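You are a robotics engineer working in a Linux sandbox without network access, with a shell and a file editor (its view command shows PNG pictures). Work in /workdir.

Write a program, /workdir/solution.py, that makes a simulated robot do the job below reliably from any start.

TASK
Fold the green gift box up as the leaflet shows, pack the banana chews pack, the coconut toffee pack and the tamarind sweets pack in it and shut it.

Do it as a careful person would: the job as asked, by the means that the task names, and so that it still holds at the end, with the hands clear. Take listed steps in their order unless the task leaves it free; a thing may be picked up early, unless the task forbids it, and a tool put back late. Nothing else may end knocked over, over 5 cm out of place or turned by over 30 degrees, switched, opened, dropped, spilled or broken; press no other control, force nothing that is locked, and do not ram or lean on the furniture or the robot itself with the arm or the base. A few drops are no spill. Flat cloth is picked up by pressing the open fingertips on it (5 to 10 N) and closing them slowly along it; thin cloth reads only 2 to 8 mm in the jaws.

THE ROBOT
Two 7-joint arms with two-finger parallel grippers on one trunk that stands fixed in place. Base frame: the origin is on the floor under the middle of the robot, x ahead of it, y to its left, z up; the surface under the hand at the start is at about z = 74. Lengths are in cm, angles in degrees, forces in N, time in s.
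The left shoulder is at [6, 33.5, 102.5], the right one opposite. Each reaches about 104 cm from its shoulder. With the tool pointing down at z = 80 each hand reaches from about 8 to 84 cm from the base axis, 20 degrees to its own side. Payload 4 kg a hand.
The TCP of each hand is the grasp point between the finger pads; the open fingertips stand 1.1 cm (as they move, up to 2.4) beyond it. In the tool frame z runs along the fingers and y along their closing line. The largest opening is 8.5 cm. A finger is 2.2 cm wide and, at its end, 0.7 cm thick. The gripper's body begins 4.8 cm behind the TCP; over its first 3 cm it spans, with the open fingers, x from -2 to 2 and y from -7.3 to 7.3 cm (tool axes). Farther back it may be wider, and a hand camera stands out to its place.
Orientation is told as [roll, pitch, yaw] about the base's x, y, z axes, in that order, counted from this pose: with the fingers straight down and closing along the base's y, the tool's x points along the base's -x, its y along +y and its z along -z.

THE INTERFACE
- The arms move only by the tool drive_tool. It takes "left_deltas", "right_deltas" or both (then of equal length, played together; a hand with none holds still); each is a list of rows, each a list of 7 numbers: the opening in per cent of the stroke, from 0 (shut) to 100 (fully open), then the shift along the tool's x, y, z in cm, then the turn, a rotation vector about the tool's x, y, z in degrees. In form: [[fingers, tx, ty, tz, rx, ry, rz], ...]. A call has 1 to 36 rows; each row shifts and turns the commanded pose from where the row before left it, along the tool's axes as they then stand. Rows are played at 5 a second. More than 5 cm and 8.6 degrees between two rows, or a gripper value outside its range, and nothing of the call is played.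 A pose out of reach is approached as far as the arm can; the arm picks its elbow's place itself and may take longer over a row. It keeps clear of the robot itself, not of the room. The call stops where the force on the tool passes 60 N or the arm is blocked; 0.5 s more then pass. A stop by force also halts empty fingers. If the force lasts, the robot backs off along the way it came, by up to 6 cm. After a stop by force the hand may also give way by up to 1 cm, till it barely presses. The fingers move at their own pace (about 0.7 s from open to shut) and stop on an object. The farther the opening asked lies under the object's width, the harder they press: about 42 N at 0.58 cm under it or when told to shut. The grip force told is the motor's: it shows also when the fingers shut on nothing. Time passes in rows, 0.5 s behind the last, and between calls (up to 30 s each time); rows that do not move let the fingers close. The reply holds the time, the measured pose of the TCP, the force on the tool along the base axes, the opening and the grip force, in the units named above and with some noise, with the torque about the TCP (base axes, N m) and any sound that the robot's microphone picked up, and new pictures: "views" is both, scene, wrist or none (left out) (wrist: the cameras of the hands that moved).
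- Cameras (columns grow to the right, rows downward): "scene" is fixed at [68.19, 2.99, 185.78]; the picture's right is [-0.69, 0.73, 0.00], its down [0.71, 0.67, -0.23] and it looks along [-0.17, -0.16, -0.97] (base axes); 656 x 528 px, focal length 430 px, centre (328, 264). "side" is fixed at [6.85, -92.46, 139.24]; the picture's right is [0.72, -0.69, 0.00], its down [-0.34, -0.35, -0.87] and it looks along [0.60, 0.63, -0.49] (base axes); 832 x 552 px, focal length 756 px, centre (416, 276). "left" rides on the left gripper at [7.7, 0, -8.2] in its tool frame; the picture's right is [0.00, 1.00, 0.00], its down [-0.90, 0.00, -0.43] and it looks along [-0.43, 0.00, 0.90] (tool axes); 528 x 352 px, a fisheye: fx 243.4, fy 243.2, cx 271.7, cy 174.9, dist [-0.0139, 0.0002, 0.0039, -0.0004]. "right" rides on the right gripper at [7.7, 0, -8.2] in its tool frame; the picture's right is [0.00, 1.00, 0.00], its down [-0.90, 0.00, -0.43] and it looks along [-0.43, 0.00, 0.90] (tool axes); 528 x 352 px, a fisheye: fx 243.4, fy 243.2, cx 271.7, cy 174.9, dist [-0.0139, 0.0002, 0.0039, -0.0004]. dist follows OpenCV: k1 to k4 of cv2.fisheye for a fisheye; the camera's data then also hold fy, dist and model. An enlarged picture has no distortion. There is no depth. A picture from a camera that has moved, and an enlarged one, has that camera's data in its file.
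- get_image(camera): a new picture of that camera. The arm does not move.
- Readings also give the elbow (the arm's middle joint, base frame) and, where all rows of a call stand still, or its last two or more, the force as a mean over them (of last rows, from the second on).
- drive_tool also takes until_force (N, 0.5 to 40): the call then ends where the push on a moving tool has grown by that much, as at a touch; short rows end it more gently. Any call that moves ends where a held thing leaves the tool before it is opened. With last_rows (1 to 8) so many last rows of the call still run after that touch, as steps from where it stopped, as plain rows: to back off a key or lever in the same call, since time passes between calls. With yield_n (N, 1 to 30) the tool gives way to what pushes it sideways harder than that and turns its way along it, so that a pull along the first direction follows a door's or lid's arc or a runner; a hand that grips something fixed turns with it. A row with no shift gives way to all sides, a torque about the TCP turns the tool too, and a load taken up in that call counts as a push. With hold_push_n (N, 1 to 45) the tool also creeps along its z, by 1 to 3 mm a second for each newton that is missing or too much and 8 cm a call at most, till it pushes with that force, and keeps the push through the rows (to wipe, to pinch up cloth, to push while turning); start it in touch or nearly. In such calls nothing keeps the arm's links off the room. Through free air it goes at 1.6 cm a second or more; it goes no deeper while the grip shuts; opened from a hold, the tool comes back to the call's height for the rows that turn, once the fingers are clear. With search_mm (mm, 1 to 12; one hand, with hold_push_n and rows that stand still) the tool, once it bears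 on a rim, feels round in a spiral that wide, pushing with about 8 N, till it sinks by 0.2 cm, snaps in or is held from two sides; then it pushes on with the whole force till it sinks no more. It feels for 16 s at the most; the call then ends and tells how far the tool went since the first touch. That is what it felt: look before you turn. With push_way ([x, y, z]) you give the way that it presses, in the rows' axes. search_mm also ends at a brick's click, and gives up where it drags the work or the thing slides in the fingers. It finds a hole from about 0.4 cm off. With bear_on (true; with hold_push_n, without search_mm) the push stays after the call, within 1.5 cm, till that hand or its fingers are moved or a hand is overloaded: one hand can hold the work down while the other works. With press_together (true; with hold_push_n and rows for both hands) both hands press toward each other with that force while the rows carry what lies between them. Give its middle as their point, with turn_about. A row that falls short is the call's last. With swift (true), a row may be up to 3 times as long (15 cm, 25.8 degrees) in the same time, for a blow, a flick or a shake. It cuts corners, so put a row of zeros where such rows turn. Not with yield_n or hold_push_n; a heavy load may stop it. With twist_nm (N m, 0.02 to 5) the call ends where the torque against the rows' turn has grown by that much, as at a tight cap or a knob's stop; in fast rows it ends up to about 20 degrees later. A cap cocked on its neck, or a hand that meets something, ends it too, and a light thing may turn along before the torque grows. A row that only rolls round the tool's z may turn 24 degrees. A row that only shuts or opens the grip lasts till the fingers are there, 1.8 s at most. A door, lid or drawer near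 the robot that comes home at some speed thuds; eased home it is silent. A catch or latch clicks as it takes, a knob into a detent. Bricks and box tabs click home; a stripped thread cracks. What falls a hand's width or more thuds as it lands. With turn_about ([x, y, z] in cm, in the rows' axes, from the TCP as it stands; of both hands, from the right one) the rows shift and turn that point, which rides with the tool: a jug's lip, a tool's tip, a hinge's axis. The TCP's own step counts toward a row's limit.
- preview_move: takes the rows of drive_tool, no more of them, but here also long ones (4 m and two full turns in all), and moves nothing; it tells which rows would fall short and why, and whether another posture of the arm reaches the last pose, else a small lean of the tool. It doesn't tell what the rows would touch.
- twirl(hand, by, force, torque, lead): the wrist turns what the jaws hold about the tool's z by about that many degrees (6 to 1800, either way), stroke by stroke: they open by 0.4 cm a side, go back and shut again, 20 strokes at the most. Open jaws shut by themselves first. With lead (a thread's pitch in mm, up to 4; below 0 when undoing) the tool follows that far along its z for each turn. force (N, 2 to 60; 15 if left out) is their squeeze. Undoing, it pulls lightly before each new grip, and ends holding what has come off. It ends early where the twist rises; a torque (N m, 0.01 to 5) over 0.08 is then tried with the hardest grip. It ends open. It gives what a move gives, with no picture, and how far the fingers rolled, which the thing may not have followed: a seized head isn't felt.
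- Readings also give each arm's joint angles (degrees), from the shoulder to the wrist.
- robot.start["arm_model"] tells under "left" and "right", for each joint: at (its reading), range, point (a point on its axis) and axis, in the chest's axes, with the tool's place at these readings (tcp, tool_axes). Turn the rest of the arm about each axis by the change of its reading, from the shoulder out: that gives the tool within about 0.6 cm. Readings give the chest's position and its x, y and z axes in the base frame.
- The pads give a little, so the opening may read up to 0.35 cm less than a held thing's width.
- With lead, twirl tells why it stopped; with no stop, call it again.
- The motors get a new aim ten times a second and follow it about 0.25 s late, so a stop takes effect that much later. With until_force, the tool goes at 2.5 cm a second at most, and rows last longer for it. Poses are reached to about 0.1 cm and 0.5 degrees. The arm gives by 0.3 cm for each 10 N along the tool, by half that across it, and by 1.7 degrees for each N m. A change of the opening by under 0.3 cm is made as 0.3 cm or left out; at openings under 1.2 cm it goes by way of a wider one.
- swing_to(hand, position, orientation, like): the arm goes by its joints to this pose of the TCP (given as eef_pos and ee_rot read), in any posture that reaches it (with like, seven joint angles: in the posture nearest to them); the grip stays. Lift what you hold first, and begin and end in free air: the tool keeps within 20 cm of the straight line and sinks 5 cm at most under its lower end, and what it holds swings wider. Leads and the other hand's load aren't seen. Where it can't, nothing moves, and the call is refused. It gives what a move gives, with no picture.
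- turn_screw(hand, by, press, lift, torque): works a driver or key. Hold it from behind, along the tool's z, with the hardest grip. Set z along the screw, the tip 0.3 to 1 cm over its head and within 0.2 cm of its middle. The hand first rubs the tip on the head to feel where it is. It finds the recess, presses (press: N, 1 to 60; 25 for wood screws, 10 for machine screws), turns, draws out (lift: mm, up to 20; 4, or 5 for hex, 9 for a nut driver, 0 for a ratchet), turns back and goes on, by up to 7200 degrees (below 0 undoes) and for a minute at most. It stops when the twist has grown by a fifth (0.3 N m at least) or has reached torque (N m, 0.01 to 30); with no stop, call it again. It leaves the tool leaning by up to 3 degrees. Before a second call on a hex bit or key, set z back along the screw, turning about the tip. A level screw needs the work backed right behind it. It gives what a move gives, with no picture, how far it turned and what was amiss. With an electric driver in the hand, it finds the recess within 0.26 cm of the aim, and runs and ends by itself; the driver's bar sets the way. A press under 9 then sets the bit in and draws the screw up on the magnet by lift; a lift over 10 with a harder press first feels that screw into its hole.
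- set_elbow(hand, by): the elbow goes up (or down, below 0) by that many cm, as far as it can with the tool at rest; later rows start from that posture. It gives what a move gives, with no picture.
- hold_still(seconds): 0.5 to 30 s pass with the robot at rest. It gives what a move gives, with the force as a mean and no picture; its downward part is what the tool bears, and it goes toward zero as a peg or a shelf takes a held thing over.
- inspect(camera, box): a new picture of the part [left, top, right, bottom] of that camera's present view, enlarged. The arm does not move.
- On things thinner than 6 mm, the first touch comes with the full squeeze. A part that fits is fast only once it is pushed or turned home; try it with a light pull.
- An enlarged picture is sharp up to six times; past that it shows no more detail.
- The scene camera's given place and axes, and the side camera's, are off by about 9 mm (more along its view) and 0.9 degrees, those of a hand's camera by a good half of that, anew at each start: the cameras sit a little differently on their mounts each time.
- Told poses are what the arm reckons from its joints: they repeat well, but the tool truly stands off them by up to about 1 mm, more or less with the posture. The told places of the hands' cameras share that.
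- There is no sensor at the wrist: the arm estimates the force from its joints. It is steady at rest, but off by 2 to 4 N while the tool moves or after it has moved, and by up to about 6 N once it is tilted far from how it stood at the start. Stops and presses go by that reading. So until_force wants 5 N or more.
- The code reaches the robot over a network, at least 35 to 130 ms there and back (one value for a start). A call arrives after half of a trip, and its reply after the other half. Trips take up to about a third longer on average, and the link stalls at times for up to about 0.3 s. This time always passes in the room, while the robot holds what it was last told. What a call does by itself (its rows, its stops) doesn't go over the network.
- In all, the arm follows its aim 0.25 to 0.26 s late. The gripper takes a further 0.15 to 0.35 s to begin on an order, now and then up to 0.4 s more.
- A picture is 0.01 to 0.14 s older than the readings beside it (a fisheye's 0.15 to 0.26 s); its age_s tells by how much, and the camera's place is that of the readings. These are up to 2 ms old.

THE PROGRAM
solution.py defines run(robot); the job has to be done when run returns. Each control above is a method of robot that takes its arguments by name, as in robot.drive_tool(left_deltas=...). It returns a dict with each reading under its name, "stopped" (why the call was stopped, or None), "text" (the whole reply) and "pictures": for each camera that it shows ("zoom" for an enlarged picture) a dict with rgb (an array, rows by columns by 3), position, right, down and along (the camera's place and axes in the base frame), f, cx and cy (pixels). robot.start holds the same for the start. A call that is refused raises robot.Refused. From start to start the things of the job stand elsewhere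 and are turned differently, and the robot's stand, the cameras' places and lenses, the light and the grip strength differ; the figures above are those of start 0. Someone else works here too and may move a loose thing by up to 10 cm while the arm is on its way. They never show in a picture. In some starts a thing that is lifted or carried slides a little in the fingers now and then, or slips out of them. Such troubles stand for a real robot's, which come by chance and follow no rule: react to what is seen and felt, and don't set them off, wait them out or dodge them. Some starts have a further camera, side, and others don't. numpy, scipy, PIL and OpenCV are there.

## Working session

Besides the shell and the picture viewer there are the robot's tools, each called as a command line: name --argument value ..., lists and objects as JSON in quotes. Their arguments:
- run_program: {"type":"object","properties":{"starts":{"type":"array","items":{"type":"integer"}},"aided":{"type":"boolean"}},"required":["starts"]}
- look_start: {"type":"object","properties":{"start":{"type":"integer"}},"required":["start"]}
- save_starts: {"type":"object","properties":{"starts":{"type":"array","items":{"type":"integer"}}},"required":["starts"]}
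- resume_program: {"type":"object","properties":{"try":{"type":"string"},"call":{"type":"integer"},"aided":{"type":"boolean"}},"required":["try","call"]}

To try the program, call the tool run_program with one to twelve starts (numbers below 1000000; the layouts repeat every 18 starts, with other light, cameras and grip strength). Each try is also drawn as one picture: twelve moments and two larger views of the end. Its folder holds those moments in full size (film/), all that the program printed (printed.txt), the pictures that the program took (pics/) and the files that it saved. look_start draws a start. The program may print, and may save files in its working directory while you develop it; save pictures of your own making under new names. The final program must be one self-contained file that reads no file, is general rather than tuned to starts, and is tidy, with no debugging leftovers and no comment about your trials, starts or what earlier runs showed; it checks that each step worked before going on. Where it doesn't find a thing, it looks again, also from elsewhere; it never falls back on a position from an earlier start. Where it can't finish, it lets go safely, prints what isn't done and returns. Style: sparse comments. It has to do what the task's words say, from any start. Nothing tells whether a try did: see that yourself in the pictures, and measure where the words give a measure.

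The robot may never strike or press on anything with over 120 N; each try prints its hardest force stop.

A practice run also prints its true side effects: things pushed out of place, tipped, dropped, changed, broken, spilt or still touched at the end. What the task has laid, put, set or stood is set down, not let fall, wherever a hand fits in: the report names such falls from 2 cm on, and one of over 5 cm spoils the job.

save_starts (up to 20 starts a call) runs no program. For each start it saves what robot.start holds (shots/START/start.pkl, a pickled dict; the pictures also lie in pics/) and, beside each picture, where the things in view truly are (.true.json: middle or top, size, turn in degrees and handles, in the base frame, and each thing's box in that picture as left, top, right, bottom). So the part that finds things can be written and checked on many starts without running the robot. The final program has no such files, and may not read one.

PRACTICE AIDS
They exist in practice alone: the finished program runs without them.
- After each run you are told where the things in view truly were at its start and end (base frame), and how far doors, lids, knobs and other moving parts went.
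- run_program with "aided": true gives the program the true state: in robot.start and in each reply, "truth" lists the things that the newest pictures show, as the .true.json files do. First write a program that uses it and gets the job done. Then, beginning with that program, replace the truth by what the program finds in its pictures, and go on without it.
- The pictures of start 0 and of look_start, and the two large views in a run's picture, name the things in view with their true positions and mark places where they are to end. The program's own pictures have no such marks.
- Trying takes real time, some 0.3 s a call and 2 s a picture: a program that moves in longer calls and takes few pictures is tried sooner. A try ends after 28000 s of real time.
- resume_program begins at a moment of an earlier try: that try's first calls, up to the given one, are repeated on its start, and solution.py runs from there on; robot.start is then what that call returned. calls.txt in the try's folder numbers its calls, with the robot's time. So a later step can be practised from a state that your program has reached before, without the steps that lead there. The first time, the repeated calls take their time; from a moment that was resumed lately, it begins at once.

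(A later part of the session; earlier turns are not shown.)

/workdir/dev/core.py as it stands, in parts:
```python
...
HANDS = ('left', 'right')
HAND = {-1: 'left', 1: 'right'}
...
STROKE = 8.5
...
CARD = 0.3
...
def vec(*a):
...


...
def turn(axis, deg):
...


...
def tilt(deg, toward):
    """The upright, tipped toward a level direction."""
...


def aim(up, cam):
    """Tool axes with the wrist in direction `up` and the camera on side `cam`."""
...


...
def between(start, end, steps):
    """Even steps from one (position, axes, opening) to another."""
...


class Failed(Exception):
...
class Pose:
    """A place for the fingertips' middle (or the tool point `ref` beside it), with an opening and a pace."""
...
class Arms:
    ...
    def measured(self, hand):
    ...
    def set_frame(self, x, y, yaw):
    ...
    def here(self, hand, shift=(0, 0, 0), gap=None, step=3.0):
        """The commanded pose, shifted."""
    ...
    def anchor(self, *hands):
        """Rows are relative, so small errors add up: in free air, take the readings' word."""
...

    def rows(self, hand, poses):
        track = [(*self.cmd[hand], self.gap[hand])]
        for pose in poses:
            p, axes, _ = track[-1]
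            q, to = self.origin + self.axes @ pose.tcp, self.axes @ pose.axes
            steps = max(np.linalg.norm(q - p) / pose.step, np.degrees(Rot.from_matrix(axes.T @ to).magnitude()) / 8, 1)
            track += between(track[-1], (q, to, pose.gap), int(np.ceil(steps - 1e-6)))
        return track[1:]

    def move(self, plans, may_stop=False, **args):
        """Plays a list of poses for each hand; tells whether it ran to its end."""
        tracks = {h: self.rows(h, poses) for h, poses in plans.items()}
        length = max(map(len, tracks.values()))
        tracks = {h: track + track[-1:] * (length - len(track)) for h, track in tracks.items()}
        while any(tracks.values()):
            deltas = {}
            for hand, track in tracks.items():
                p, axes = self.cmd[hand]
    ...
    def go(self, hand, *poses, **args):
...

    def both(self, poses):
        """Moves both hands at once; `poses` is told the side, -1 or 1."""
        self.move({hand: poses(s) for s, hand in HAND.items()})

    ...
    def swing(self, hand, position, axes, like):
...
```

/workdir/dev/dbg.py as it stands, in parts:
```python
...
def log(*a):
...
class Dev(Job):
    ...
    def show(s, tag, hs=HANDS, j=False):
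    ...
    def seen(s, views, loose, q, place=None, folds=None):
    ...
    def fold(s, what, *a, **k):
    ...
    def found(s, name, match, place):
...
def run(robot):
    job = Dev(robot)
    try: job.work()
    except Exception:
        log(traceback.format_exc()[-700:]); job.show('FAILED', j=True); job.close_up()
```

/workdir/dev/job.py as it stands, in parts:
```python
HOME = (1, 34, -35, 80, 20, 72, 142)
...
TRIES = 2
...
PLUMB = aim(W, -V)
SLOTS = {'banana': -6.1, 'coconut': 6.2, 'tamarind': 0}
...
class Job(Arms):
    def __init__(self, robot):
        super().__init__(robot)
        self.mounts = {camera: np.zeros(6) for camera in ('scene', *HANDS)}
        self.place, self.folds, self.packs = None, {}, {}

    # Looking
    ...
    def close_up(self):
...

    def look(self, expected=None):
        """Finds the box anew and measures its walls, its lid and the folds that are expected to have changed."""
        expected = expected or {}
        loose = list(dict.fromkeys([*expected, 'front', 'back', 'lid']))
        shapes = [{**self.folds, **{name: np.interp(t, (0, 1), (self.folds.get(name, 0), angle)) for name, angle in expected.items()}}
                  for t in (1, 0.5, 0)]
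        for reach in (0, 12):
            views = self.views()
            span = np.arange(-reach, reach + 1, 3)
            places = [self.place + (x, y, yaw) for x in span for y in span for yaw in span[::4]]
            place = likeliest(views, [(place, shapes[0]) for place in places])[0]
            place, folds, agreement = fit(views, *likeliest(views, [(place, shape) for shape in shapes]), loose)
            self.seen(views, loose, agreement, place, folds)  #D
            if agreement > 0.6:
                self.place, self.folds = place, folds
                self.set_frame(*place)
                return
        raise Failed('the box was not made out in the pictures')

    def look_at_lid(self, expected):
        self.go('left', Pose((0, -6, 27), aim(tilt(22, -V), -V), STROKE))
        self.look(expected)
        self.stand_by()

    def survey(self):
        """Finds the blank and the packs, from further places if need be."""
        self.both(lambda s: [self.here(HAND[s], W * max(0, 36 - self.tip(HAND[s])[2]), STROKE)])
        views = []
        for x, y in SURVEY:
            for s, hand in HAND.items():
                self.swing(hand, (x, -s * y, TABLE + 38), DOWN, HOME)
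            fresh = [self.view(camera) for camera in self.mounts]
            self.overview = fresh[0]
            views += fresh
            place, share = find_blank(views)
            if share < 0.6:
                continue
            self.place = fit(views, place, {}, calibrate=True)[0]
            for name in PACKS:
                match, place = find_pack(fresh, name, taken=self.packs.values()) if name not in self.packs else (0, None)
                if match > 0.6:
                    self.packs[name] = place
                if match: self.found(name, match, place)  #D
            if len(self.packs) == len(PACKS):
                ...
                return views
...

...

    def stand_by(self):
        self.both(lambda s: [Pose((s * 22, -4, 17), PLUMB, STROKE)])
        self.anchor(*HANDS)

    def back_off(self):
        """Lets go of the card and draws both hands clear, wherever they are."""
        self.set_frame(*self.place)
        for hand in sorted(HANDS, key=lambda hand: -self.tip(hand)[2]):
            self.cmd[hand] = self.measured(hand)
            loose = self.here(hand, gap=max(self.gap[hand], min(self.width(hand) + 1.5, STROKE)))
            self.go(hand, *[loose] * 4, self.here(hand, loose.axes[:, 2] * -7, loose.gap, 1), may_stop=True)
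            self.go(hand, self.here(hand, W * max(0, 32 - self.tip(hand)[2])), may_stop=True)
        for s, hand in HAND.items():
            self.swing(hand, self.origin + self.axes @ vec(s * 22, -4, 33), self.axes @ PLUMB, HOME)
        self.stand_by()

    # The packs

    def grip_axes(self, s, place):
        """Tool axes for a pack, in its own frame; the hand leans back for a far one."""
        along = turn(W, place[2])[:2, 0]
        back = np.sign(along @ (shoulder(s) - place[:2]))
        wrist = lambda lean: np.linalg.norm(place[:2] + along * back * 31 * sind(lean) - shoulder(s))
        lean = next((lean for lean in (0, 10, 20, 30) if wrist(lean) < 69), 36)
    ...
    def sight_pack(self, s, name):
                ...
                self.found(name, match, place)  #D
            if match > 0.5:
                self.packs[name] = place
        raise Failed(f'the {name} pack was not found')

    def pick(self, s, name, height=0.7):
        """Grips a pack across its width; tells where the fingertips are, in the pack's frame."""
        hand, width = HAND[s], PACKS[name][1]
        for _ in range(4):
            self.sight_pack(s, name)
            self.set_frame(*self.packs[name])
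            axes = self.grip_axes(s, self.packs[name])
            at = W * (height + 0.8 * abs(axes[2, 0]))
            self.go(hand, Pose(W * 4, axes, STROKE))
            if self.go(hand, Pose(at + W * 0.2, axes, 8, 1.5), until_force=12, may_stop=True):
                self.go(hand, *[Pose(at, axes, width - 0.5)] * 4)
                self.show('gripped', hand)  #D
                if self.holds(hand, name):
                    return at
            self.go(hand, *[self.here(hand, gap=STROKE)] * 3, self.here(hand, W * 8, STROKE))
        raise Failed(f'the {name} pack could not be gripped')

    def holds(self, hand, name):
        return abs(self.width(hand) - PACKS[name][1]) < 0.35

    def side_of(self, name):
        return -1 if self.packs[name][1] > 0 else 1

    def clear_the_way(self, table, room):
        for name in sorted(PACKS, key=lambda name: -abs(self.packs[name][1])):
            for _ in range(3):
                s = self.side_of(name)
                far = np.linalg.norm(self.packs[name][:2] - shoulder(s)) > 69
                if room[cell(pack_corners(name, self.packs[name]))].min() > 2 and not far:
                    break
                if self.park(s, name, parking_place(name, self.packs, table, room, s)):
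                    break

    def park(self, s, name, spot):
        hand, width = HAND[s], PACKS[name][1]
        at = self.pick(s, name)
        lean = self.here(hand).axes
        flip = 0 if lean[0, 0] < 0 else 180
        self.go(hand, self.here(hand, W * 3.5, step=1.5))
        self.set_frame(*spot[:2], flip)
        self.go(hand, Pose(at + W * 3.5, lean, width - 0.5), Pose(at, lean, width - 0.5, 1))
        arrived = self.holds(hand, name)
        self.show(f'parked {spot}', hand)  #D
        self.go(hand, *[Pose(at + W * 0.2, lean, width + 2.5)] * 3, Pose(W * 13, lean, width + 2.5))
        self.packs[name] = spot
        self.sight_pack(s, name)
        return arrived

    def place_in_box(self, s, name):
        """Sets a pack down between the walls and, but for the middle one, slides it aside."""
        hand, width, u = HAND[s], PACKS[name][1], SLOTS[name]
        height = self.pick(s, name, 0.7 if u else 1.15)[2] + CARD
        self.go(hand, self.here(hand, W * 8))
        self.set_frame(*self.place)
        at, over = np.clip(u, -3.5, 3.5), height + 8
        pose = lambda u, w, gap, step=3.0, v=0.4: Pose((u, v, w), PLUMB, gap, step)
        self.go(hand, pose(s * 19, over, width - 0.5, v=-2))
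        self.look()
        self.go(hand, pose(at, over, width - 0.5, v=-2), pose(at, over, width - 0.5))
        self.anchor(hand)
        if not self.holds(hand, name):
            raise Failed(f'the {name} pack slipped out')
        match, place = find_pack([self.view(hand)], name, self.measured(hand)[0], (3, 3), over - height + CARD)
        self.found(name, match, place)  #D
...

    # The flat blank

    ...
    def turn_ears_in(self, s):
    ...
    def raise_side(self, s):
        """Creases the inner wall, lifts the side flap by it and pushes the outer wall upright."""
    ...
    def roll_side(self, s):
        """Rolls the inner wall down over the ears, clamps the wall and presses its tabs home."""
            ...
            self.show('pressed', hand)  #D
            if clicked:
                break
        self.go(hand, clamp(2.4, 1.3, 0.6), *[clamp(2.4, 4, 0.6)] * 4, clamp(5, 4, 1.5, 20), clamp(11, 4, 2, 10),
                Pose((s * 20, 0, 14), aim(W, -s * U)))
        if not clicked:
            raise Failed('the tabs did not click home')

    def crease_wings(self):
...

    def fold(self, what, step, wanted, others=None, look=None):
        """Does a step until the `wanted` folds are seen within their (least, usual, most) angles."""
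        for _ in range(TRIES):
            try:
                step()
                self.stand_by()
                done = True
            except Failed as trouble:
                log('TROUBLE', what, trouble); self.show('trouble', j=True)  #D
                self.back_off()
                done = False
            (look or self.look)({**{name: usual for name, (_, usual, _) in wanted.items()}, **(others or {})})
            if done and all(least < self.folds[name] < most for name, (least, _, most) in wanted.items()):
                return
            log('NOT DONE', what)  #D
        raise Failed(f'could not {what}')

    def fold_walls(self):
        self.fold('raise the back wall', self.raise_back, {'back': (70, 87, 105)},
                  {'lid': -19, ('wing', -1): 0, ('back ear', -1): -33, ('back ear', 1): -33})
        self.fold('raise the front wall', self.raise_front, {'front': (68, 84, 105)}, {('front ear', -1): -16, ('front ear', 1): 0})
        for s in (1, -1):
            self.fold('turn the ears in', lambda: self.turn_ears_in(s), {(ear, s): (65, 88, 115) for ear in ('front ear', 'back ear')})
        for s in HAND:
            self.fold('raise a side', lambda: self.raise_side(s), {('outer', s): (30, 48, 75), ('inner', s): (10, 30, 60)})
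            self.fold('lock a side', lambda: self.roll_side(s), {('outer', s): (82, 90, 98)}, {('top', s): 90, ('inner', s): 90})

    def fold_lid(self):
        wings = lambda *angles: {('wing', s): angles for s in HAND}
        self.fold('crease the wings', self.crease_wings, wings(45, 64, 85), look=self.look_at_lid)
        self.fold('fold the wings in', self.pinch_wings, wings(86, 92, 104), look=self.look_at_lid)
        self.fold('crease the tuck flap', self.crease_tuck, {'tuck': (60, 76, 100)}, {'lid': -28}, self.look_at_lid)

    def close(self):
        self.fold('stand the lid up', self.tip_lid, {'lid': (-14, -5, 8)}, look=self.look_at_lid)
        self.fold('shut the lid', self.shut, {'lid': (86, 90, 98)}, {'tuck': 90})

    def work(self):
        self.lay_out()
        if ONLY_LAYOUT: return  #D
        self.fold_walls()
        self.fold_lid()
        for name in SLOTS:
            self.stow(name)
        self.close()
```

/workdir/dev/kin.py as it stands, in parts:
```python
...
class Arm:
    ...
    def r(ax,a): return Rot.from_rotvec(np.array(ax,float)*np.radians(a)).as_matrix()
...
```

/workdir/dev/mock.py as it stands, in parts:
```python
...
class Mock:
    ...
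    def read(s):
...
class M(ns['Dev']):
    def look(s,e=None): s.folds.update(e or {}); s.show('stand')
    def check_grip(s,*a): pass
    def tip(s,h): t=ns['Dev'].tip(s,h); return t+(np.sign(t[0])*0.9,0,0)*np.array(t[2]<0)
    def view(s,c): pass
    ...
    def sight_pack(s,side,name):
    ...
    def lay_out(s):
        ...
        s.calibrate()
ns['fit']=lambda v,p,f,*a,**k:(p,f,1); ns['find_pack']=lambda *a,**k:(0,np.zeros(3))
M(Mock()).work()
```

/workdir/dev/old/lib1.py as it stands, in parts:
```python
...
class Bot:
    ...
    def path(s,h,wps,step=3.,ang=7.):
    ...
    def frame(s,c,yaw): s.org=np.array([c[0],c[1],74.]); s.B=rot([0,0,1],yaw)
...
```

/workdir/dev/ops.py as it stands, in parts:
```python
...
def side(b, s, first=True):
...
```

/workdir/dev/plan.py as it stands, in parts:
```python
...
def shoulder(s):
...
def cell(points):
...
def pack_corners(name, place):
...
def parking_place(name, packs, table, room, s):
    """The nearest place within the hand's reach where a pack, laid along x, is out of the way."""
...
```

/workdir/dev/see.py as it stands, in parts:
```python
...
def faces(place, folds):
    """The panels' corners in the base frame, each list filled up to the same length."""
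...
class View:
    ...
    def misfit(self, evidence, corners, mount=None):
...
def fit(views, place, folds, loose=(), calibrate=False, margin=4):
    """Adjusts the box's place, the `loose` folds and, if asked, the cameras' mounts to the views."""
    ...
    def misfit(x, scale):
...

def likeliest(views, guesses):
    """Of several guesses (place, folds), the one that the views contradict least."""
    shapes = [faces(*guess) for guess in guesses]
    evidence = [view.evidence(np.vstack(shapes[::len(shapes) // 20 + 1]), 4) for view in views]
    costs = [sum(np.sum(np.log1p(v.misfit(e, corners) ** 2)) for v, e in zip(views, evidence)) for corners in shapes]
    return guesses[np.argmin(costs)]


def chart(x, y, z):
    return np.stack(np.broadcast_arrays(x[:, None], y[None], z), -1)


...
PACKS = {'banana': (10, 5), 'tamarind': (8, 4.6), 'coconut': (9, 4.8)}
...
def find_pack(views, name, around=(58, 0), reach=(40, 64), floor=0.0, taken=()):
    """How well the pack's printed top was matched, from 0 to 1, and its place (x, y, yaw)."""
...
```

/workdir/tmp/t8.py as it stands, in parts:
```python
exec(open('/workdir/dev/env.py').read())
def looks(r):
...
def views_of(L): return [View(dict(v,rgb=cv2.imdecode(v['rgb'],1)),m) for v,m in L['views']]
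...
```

View /workdir/tmp/m.png

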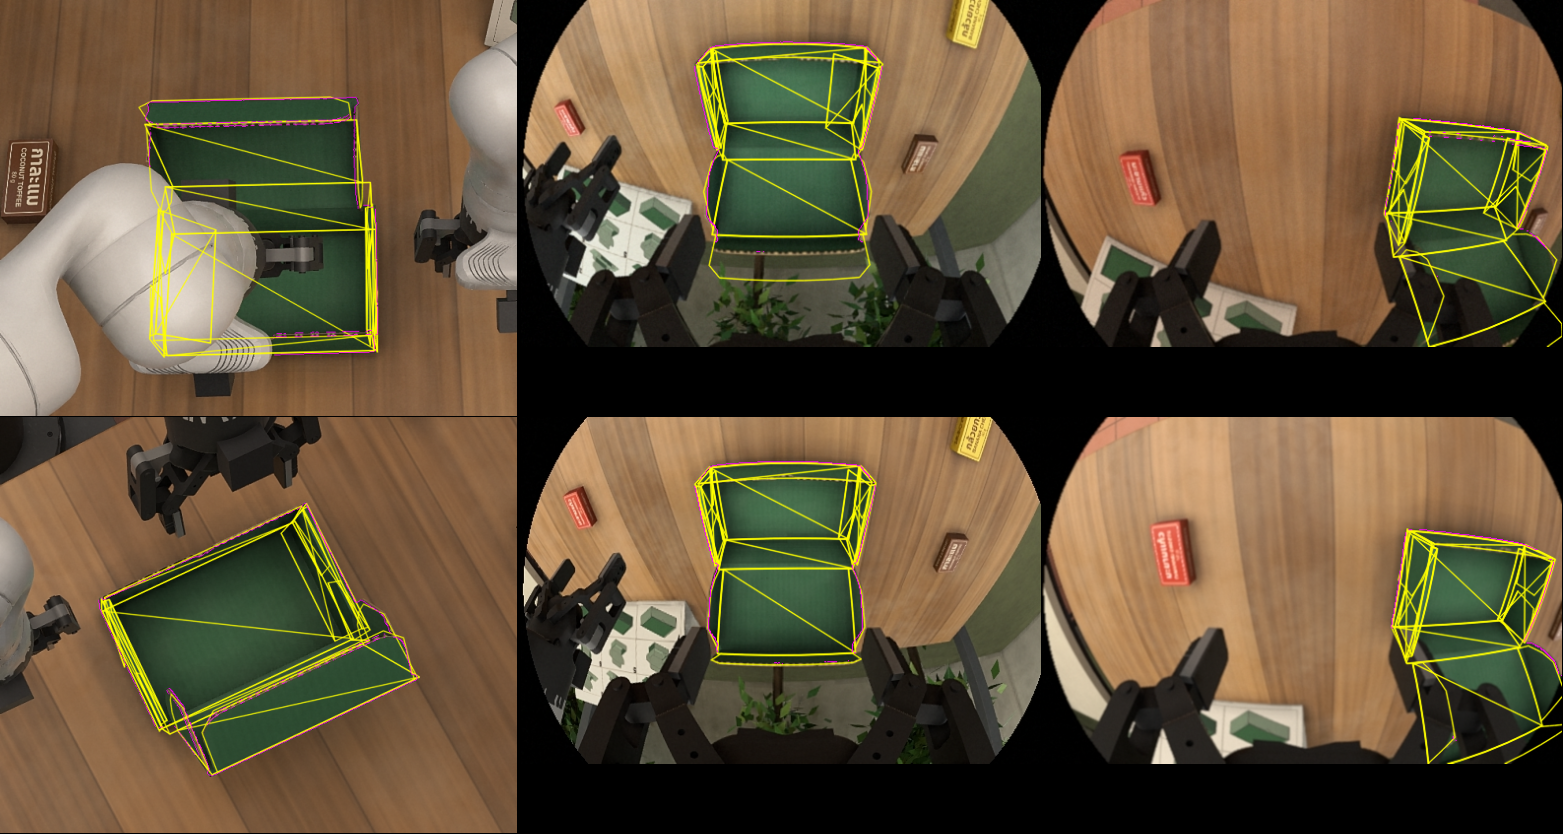

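```bash
cd /workdir; for r in runs/048_start{2,4,9,12,13} runs/046_start1 runs/044*; do echo $r $(grep -h 'heard\|pressed\|STEP lock' $r/log.txt | sed 's/.*heard: /H:/; s/.*pressed.*F\(\[[^]]*\]\).*/P\1/; s/.*STEP.*/|/' | tr '\n' ' '); done; grep -h 'edge' runs/048_*/log.txt | awk '{print $3,$4,$5,$6}' | tr '\n' ';'; echo; grep -h ' hold:' runs/048_*/log.txt | sed 's/.*F\[\([^]]*\)\].*/\1/' | awk '{printf "%s ",$3}'; echo; grep -A40 'STEP crease the tuck' runs/048_start4/log.txt | cut -c1-170 | tail -32
```

```text
runs/048_start2 | H:click, click P[-3 -3 35] | H:click, click P[2 -5 30]
runs/048_start4 | P[-3 -7 38] H:click, click P[-2 -6 37] | H:click, click P[4 -5 31]
runs/048_start9 | H:click, click P[-4 -2 34] | H:click, click P[4 -3 31]
runs/048_start12 | H:click, click P[-2 -6 35] | H:click, click P[2 -4 28] P[1 -1 28] P[-1 -1 30] P[3 -3 30] P[1 -3 28] P[2 -0 29]
runs/048_start13 | H:click, click P[-2 -5 34] | H:click, click P[5 -5 30]
runs/046_start1 P[-1 -2 40] H:click, click P[-0 -1 39] P[5 -6 32] H:click, click P[2 -5 35]
runs/044_start16
0.15: l[-16.0 20.6 0.0];-0.08: r[17.3 -9.5 -0.1];0.01: l[-25.0 0.0 -0.0];-0.09: r[24.9 0.1 -0.1];0.07: l[-15.9 20.5 -0.1];-0.16: r[17.2 -9.4 -0.0];-0.03: l[-24.9 0.0 -0.1];-0.19: r[24.8 0.1 -0.1];-0.03: l[-15.8 20.6 -0.0];-0.06: r[17.3 -9.4 -0.0];-0.18: l[-24.8 0.0 -0.0];-0.11: r[24.8 -0.0 -0.0];-0.03: l[-15.8 20.6 -0.0];-0.11: r[17.2 -9.5 -0.0];-0.12: l[-24.8 0.0 -0.0];-0.24: r[24.7 0.1 -0.0];0.02: l[-15.9 20.6 -0.0];-0.11: r[17.2 -9.5 -0.0];-0.10: l[-24.8 0.0 -0.0];-0.14: r[24.8 0.1 -0.0];
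15 24 33 32 30 22 24 30 18 23 31 30 25 23 23 28 16 26 34 32 28 22 25 31 15 22 32 30 26 21 28 29 18 25 32 33 24 23 27 32 
#242 LOOK t666 [50.8 11.0 -92.9] q0.88 box[0.1 -0.1 -0.1] TK75/76 LID-13/-28 FW89/90 BW81
#245 banana 0.72 [34.6 39.7 174.0] err[-0.1 0.2 -1.0]
#248 gripped: l[-0.0 -0.0 0.9] F[-1 -1 -0] g5.04 box[0.1 -0.1 -0.0] RT85 TK76
#253 LOOK t680 [50.7 11.0 -93.0] q0.86 box[0.1 -0.0 0.0] FW89 BW89 LID-27
#255 banana 0.65 [51.5 14.6 177.0] err[0.2 0.3 0.0]
#256 down: l[-3.6 0.3 1.1] F[-1 1 -1] g5.04 box[0.1 -0.0 0.1] LID-28 BW90
#260 banana 0.61 [51.5 17.3 177.0] err[-0.0 0.2 -1.0]
#265 LOOK t698 [50.8 11.0 -93.0] q0.91 box[0.1 -0.0 0.1] FW89 BW90 LID-27
   in box [ -6.3   0.4 270. ]
#267 coconut 0.78 [60.5 43.9 180.0] err[0.4 -0.1 -1.0]
#270 gripped: l[0.0 -0.1 0.8] F[-0 -1 -1] g4.79 box[0.1 -0.0 0.1] 
#275 LOOK t710 [50.8 11.0 -93.0] q0.82 box[0.1 -0.1 0.0] FW89 BW90 LID-27
#277 coconut 0.68 [50.7 7.6 176.0] err[-0.0 0.1 -2.0]
#278 down: l[3.5 0.7 1.1] F[-1 1 0] g4.79 box[0.1 -0.1 -0.0] 
#282 coconut 0.76 [50.9 4.9 175.0] err[0.0 0.1 -1.0]
#287 LOOK t730 [50.7 11.0 -93.1] q0.79 box[0.1 -0.0 0.2] FW90 BW89 LID-27
   in box [  6.1   0.5 268.1]
#289 tamarind 0.87 [44.4 -27.8 177.0] err[-0.1 0.1 0.0]
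#292 gripped: r[-0.0 0.1 1.2] F[0 0 -0] g4.59 box[0.1 -0.0 0.2] 
#297 LOOK t741 [50.7 11.0 -93.0] q0.71 box[0.1 -0.0 0.1] FW90 BW90 LID-28
#299 tamarind 0.73 [51.1 10.9 178.0] err[-0.2 0.2 1.0]
#300 down: r[-0.0 0.4 1.6] F[1 0 0] g4.59 box[0.1 -0.0 0.1] 
#303 tamarind 0.86 [51.2 11.0 177.0] err[-0.1 0.1 0.0]
#308 LOOK t757 [50.7 11.0 -93.1] q0.83 box[0.1 -0.0 0.2] FW90 BW90 LID-27
   in box [ -0.    0.4 270.1]
#308 STEP stand the lid up
#316 LOOK t776 [50.8 11.0 -93.1] q0.77 box[0.1 -0.2 0.3] LID-2/-5 FW89/90 BW90
#317 STEP shut the lid
#318 astride: l[-0.0 6.1 18.3] F[-1 -2 3] g3.53[-1 48 -34 62 7 81 66] box[0.1 -0.2 0.3] LID-4 TK117
#319 low: l[-0.0 -3.2 8.3] F[-0 -0 2] g5.01[8 28 -19 125 22 5 52] box[-0.0 -0.1 0.0] LID72
#320 shut: l[-0.0 -4.9 6.6] F[-2 -0 4] g6.92 box[-0.1 -0.2 0.2] LID91 TK89
#326 LOOK t815 [50.6 11.1 -93.2] q1.00 box[-0.0 -0.0 0.3] LID88 TK90 FW90 BW92
```

```bash
cd /workdir; cp dev/job.py dev/old/job_048.py; cat > dev/ed.py <<'E'
class Ed:
    def __init__(s,p): s.p='/workdir/dev/'+p; s.s=open(s.p).read()
    def swap(s,old,new):
        assert s.s.count(old)==1,(s.s.count(old),old); s.s=s.s.replace(old,new)
    def block(s,a,b,new):
        i=s.s.index(a); j=s.s.index(b,i) if b else len(s.s); s.s=s.s[:i]+new+s.s[j:]
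    def __enter__(s): return s
    def __exit__(s,e,*a):
        if not e: open(s.p,'w').write(s.s)
E
cat > tmp/e1.py <<'E'
import sys; sys.path.insert(0,'/workdir/dev')
from ed import Ed
with Ed('core.py') as e:
    e.block("    def rows(self","    def move",'''    def rows(self, hand, poses):
        track, outward = [(*self.cmd[hand], self.gap[hand])], V if hand == 'left' else -V
        for pose in poses:
            stops = [(self.origin + self.axes @ pose.tcp, self.axes @ pose.axes, pose.gap)]
            spin = Rot.from_matrix(stops[0][1] @ track[-1][1].T).as_rotvec(degrees=True)
            p, axes, gap = between(track[-1], stops[0], 2)[0]
            if abs(spin[2]) > 120 and axes[:, 0] @ outward > 0:
                # The wrist only has the range to turn its camera round by the inner side.
                stops.insert(0, (p, turn(spin, 180) @ axes, gap))
            for q, to, gap in stops:
                p, axes, _ = track[-1]
                steps = max(np.linalg.norm(q - p) / pose.step, np.degrees(Rot.from_matrix(axes.T @ to).magnitude()) / 8, 1)
                track += between(track[-1], (q, to, gap), int(np.ceil(steps - 1e-6)))
        return track[1:]

''')
    e.swap('''    def both(self, poses):''','''    def both(self, poses, **args):''')
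    e.swap("        self.move({hand: poses(s) for s, hand in HAND.items()})","        return self.move({hand: poses(s) for s, hand in HAND.items()}, **args)")
with Ed('see.py') as e:
    e.block("def likeliest","def chart",'''def likeliest(views, guesses):
    """Of several guesses (place, folds, ...), the one that the views contradict least; in doubt the first."""
    shapes = [faces(*guess[:2]) for guess in guesses]
    evidence = [view.evidence(np.vstack(shapes[::len(shapes) // 20 + 1]), 4) for view in views]
    costs = [sum(np.sum(np.log1p(v.misfit(e, corners) ** 2)) for v, e in zip(views, evidence)) for corners in shapes]
    costs[0] -= 3
    return guesses[np.argmin(costs)]


''')
with Ed('job.py') as e:
    e.swap("        self.place, self.folds, self.packs = None, {}, {}\n","""        self.place, self.folds, self.locked = None, {}, {}
        self.packs, self.stowed, self.carrier = {}, [], None
        self.to_do = ['fold the box', *(f'put the {name} pack in' for name in SLOTS), 'shut the lid']
""")
    e.block("    def look(self","    def survey",'''    def look(self, expected=None):
        """Finds the box anew and measures its walls, its lid and the folds that are expected to have changed."""
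        expected = expected or {}
        loose = [name for name in {**expected, 'front': 0, 'back': 0, 'lid': 0} if name not in self.locked]
        shapes = [{**self.folds, **change, **self.locked} for change in ([expected, {}] if expected else [{}])]
        for again in (False, True):
            views, place = self.views(), self.place
            if again:
                shifts = [(x, y, yaw) for x in range(-12, 13, 3) for y in range(-12, 13, 3) for yaw in (-12, 0, 12)]
                place = likeliest(views, [(place + shift, shapes[0]) for shift in shifts])[0]
            place, folds, agreement = likeliest(views, [fit(views, place, shape, loose) for shape in shapes])
            self.seen(views, loose, agreement, place, folds)  #D
            if agreement > 0.55:
                self.place, self.folds = place, folds
                self.set_frame(*place)
                return
        raise Failed('the box was not made out in the pictures')

    def look_at_lid(self, expected):
        self.move({'left': [Pose((-1, -6, 27), aim(tilt(22, -V), -V), STROKE)],
                   'right': [Pose((19, 11, 28), aim(tilt(12, U), -V), STROKE)]})
        self.look(expected)
        self.stand_by()

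''')
    e.block("    def stand_by","    # The packs",'''    def stand_by(self):
        arrived = self.both(lambda s: [Pose((s * 22, -4, 17), PLUMB, STROKE)], may_stop=True)
        if not arrived or min(self.state[hand + '_joint angles'][5] for hand in HANDS) < 0:
            self.back_off()
        self.anchor(*HANDS)

    def let_go(self):
        """Sets a carried pack down, frees the card and draws both hands clear, wherever they are."""
        if self.carrier:
            self.set_down()
        for hand in sorted(HANDS, key=lambda hand: -self.tip(hand)[2]):
            gap = min(max(self.gap[hand], self.width(hand) + 1.5), STROKE)
            self.go(hand, *[self.here(hand, gap=gap)] * 4, self.here(hand, self.here(hand).axes[:, 2] * -7, gap, 1), may_stop=True)
            self.go(hand, self.here(hand, W * max(0, 32 - self.tip(hand)[2])), may_stop=True)

    def back_off(self):
        self.let_go()
        self.set_frame(*self.place)
        for s, hand in HAND.items():
            self.swing(hand, self.origin + self.axes @ vec(s * 22, -4, 33), self.axes @ PLUMB, HOME)
        self.both(lambda s: [Pose((s * 22, -4, 17), PLUMB, STROKE)])

''')
    e.swap("            if match > 0.5:\n                self.packs[name] = place","            if match > 0.55:\n                self.packs[name] = place")
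    e.block("    def pick(self","    def side_of",'''    def pick(self, s, name, height=0.7):
        """Grips a pack across its width; tells where the fingertips are, in the pack's frame."""
        hand, width = HAND[s], PACKS[name][1]
        for _ in range(4):
            self.sight_pack(s, name)
            self.set_frame(*self.packs[name])
            inside = bool(self.locked) and np.all(np.abs(self.in_box(self.packs[name])[:2]) < (10.5, 6.5))
            axes, gap = self.grip_axes(s, self.packs[name]), width + 1.6 if inside else 8.2
            at = W * (height + 0.8 * abs(axes[2, 0]) + CARD * inside)
            self.go(hand, Pose(W * (8 if inside else 4), axes, gap))
            if self.go(hand, Pose(at + W * 0.2, axes, gap, 1.5), until_force=12, may_stop=True):
                self.go(hand, *[Pose(at, axes, width - 0.5)] * 4)
                self.show('gripped', hand)  #D
                if self.holds(hand, name):
                    self.carrier = s
                    return at - W * CARD * inside
            self.go(hand, *[self.here(hand, gap=gap)] * 3, self.here(hand, W * 9, gap))
        raise Failed(f'the {name} pack could not be gripped')

    def holds(self, hand, name):
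        return abs(self.width(hand) - PACKS[name][1]) < 0.35

    def release(self, spare):
        hand, self.carrier = HAND[self.carrier], None
        gap = min(self.width(hand) + spare, STROKE)
        self.go(hand, *[self.here(hand, gap=gap)] * 3, self.here(hand, W * 2.5, gap))

    def set_down(self):
        """Puts what is carried on the table, clear of the box."""
        s, hand = self.carrier, HAND[self.carrier]
        self.set_frame(*self.place)
        u, v, w = self.tip(hand)
        if self.locked and abs(u) < 18 and abs(v) < 14:
            self.go(hand, *[self.here(hand, shift) for shift in ((0, 0, 9.5 - w), (0, -2 - v, 9.5 - w), (s * 20 - u, -2 - v, 9.5 - w))])
        self.go(hand, self.here(hand, W * (0.6 - self.tip(hand)[2])), until_force=10, may_stop=True)
        self.release(2)

''')
    e.block("    def clear_the_way","    # The flat blank",'''    def clear_the_way(self, table, room):
        def in_the_way(name):
            far = np.linalg.norm(self.packs[name][:2] - shoulder(self.side_of(name))) > 70
            return far or room[cell(pack_corners(name, self.packs[name]))].min() <= 2

        for name in sorted(PACKS, key=lambda name: -abs(self.packs[name][1])):
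            for _ in range(3):
                if not in_the_way(name):
                    break
                s = self.side_of(name)
                spot = parking_place(name, self.packs, table, room, s)
                self.park(s, name, spot)
                if np.linalg.norm((self.packs[name] - spot)[:2]) < 1.5:
                    break
            else:
                raise Failed(f'the {name} pack could not be moved out of the way')

    def park(self, s, name, spot):
        hand, width = HAND[s], PACKS[name][1]
        at = self.pick(s, name)
        axes = self.here(hand).axes
        self.go(hand, self.here(hand, W * 3.5, step=1.5))
        self.set_frame(*spot[:2], np.round(self.packs[name][2] / 180) * 180)
        if self.holds(hand, name):
            self.go(hand, Pose(at + W * 3.5, axes, width - 0.5))
            self.packs[name] = spot
            self.go(hand, Pose(at, axes, width - 0.5, 1), until_force=10, may_stop=True)
        self.show(f'parked {spot}', hand)  #D
        self.release(2.5)
        self.go(hand, self.here(hand, W * 9))
        self.sight_pack(s, name)

    def place_in_box(self, s, name):
        """Sets a pack down between the walls and, but for the middle one, slides it aside."""
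        hand, width, u = HAND[s], PACKS[name][1], SLOTS[name]
        height = self.pick(s, name, 0.7 if u else 1.15)[2] + CARD
        at, over = np.clip(u, -3.5, 3.5), height + 8
        pose = lambda u, w, gap, step=3.0, v=0.4: Pose((u, v, w), PLUMB, gap, step)

        def carry(*poses):
            self.go(hand, *poses)
            self.anchor(hand)
            if not self.holds(hand, name):
                self.carrier = None
                raise Failed(f'the {name} pack slipped out')

        carry(self.here(hand, W * 8))
        self.set_frame(*self.place)
        if abs(self.tip(hand)[0]) > 11:
            carry(pose(s * 19, over, width - 0.5, v=-2))
            self.look()
        carry(pose(at, over, width - 0.5, v=-2), pose(at, over, width - 0.5))
        match, place = find_pack([self.view(hand)], name, self.measured(hand)[0], (3, 3), over - height + CARD)
        self.found(name, match, place)  #D
        slid = self.in_box(place)[1] - 0.4 if match > 0.5 else 0
        self.go(hand, *[pose(at, w, width - 0.5, 1, 0.4 - slid) for w in (over, height)], until_force=10, may_stop=True)
        self.show('down', hand)  #D
        if self.tip(hand)[2] > height + 1.6:
            raise Failed(f'the {name} pack met something')
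        self.release(0.6)
        if u:
            behind = lambda middle, clear: middle - np.sign(u) * (width / 2 + clear)
            self.go(hand, *[pose(behind(at, 1.6), 4, 0)] * 2, pose(behind(at, 1.6), 1.1, 0, 1.5),
                    pose(behind(u, 1.1), 1.1, 0, 0.7), pose(behind(at, 1.6), 1.5, 0))
        self.go(hand, self.here(hand, W * 10))

    def in_box(self, place):
        """A place (x, y, yaw), told from the box."""
        return turn(W, -self.place[2]) @ (place - self.place)

    def lies_well(self, name):
        """Whether a pack is in the box, clear of the lid's flaps and of the room for those to come."""
        u, v, _ = pack_corners(name, self.in_box(self.packs[name])).T
        clear = all(u.max() < slot - 3.1 or u.min() > slot + 3.1 for other, slot in SLOTS.items() if other not in (name, *self.stowed))
        return clear and np.abs(u).max() < 9.4 and -5.7 < v.min() and v.max() < 6.9

    def stow(self, name):
        for _ in range(3):
            s = self.side_of(name)
            try:
                self.place_in_box(s, name)
            except Failed as trouble:
                log('TROUBLE', trouble); self.show('trouble', j=True)  #D
                self.back_off()
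                self.look()
            self.go(HAND[s], Pose((SLOTS[name] * 0.6, -1, 15), PLUMB, STROKE))
            above, others = self.view(HAND[s]), [place for other, place in self.packs.items() if other != name]
            self.stand_by()
            self.look()
            match, place = find_pack([above], name, self.place, (9, 12), CARD, others)
            self.found(name, match, place)  #D
            if match > 0.47:
                self.packs[name] = place
                log('   in box', self.in_box(place))  #D
                if self.lies_well(name):
                    self.stowed.append(name)
                    return
        raise Failed(f'the {name} pack could not be put in the box')

''')
    e.swap("""                Pose((s * 20, 0, 14), aim(W, -s * U)))
        if not clicked:
            raise Failed('the tabs did not click home')
""","""                Pose((s * 20, 0, 14), aim(W, -s * U)), may_stop=True)
""")
    e.swap("""            if clicked:
                break
""","""            if clicked:
                self.locked.update({(name, s): 90 for name in ('top', 'inner', 'front ear', 'back ear')})
                break
""")
    e.block("    def fold(self","    def fold_lid",'''    def fold(self, what, step, wanted, others=None, look=None):
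        """Does a step until the `wanted` folds are seen within their (least, usual, most) angles."""
        for _ in range(TRIES):
            try:
                step()
                self.stand_by()
            except Failed as trouble:
                log('TROUBLE', what, trouble); self.show('trouble', j=True)  #D
                self.back_off()
            (look or self.look)({**{name: usual for name, (_, usual, _) in wanted.items()}, **(others or {})})
            if all(least < self.folds[name] < most for name, (least, _, most) in wanted.items()):
                return
            log('NOT DONE', what)  #D
        raise Failed(f'could not {what}')

    def lock_side(self, s):
        self.fold('raise a side', lambda: self.raise_side(s), {('outer', s): (30, 48, 75)}, {('inner', s): 30})
        for _ in range(TRIES):
            self.fold('roll a side in', lambda: self.roll_side(s), {('outer', s): (80, 90, 100)}, {('top', s): 90, ('inner', s): 90})
            if ('inner', s) in self.locked:
                self.locked['outer', s] = 90
                return
        raise Failed("a side wall's tabs did not click home")

    def fold_walls(self):
        self.fold('raise the back wall', self.raise_back, {'back': (70, 87, 105)},
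                  {'lid': -19, ('wing', -1): 0, ('back ear', -1): -33, ('back ear', 1): -33})
        self.fold('raise the front wall', self.raise_front, {'front': (68, 84, 105)}, {('front ear', -1): -16, ('front ear', 1): 0})
        for s in (1, -1):
            self.fold('turn the ears in', lambda: self.turn_ears_in(s), {(ear, s): (65, 88, 115) for ear in ('front ear', 'back ear')})
        for s in HAND:
            self.lock_side(s)
        self.locked.update(front=90, back=90)

''')
    e.block("    def work(self)",None,'''    def work(self):
        self.lay_out()
        if ONLY_LAYOUT: return  #D
        self.fold_walls()
        self.fold_lid()
        self.to_do.pop(0)
        for name in SLOTS:
            self.stow(name)
            self.to_do.pop(0)
        self.close()
''')
with Ed('mock.py') as e:
    e.swap("lambda *a,**k:(0,np.zeros(3))","lambda *a,**k:(0.48,np.zeros(3))")
    e.swap("    def check_grip","    def lies_well(s,*a): return True\n    def check_grip")
with Ed('dbg.py') as e:
    e.swap("job.close_up()","job.close_up(); job.let_go()")
E
python3 tmp/e1.py; dev/mk; python3 dev/mock.py 2>&1 | grep -v ': *$' | grep -v 'stand: \[\|j7=1[56]' | tail -30
cat > tmp/t9.py <<'E'
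exec(open('/workdir/tmp/t8.py').read().split("if __name__")[0])
from multiprocessing import Pool
S=[(r,L) for r in('048_start2','048_start4','048_start9','048_start13') for L in looks(r) if L['before'].get(('outer',1),0)>80]
def f(a):
    cv2.setNumThreads(1); r,L=a; vs=views_of(L); lock={(n,s):90 for n in('top','inner','front ear','back ear','outer') for s in HAND}; lock.update(front=90,back=90)
    loose=[k for k in L['loose'] if k not in lock]; true={**L['folds'],**L['true']}
    shapes=[{**L['before'],**{k:true[k]+4 for k in loose},**lock},{**L['before'],**lock}]
    p,F,q=likeliest(vs,[fit(vs,L['place']+(0.3,0.3,1),s,loose) for s in shapes])
    p2,F2,q2=fit(vs,L['place']+(6,-7,0),shapes[0],loose)
    return f"{r[9:]}:{L['n']} q{q:.2f} "+' '.join(f"{str(k)[:6]}{F[k]:.0f}/{true[k]:.0f}" for k in loose if abs(F[k]-true[k])>3 or F[k]>80 and k=='lid')+f" moved q{q2:.2f} e{np.linalg.norm((p2-p)[:2]):.0f}"
with Pool(2) as P: print(' | '.join(P.map(f,S)))
E
python3 tmp/t9.py
```

```text
  45s wing: table 1.1 llink
 115s ear: table 1.1 rlink right j4=139
 122s 150: table 0.7 rblock
 154s stand: table 0.7 rblock [-34  29 -49 105  25  58 155] [ -9  43 -64  94  41  70 115]
2:228 q0.90  moved q0.66 e2 | 2:237 q0.86  moved q0.77 e2 | 2:249 q0.72 tuck23/76 lid-15/-27 moved q0.88 e2 | 2:263 q0.75  moved q0.87 e2 | 4:221 q0.98  moved q0.93 e0 | 4:230 q0.96  moved q0.78 e0 | 4:242 q0.89  moved q0.78 e1 | 4:253 q0.86  moved q0.78 e1 | 4:265 q0.91  moved q0.79 e0 | 4:275 q0.83  moved q0.78 e0 | 4:287 q0.79  moved q0.60 e0 | 4:297 q0.71  moved q0.48 e1 | 4:308 q0.83  moved q0.66 e0 | 4:316 q0.77  moved q0.45 e3 | 4:326 q1.00 lid120/88 tuck94/90 moved q1.00 e0 | 9:283 q1.00  moved q0.99 e0 | 9:292 q0.96  moved q0.76 e0 | 9:304 q0.97  moved q0.88 e0 | 9:315 q0.86  moved q0.36 e4 | 9:327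 q0.96  moved q0.31 e4 | 9:337 q0.87  moved q0.32 e5 | 9:349 q0.79  moved q0.29 e5 | 9:359 q0.71  moved q0.18 e4 | 9:370 q0.83  moved q0.28 e5 | 9:378 q0.71  moved q0.44 e2 | 9:388 q0.99 lid121/88 tuck94/90 moved q0.99 e0 | 13:239 q1.00  moved q0.80 e1 | 13:248 q0.97  moved q0.83 e0 | 13:260 q0.96  moved q0.91 e0 | 13:271 q0.92  moved q0.93 e0 | 13:283 q0.95  moved q0.94 e0 | 13:293 q0.92  moved q0.92 e0 | 13:305 q0.77  moved q0.62 e0 | 13:315 q0.75  moved q0.59 e0 | 13:326 q0.82  moved q0.66 e0 | 13:334 q0.82  moved q0.39 e4 | 13:344 q0.95 lid125/86 tuck96/92 moved q0.89 e0
```

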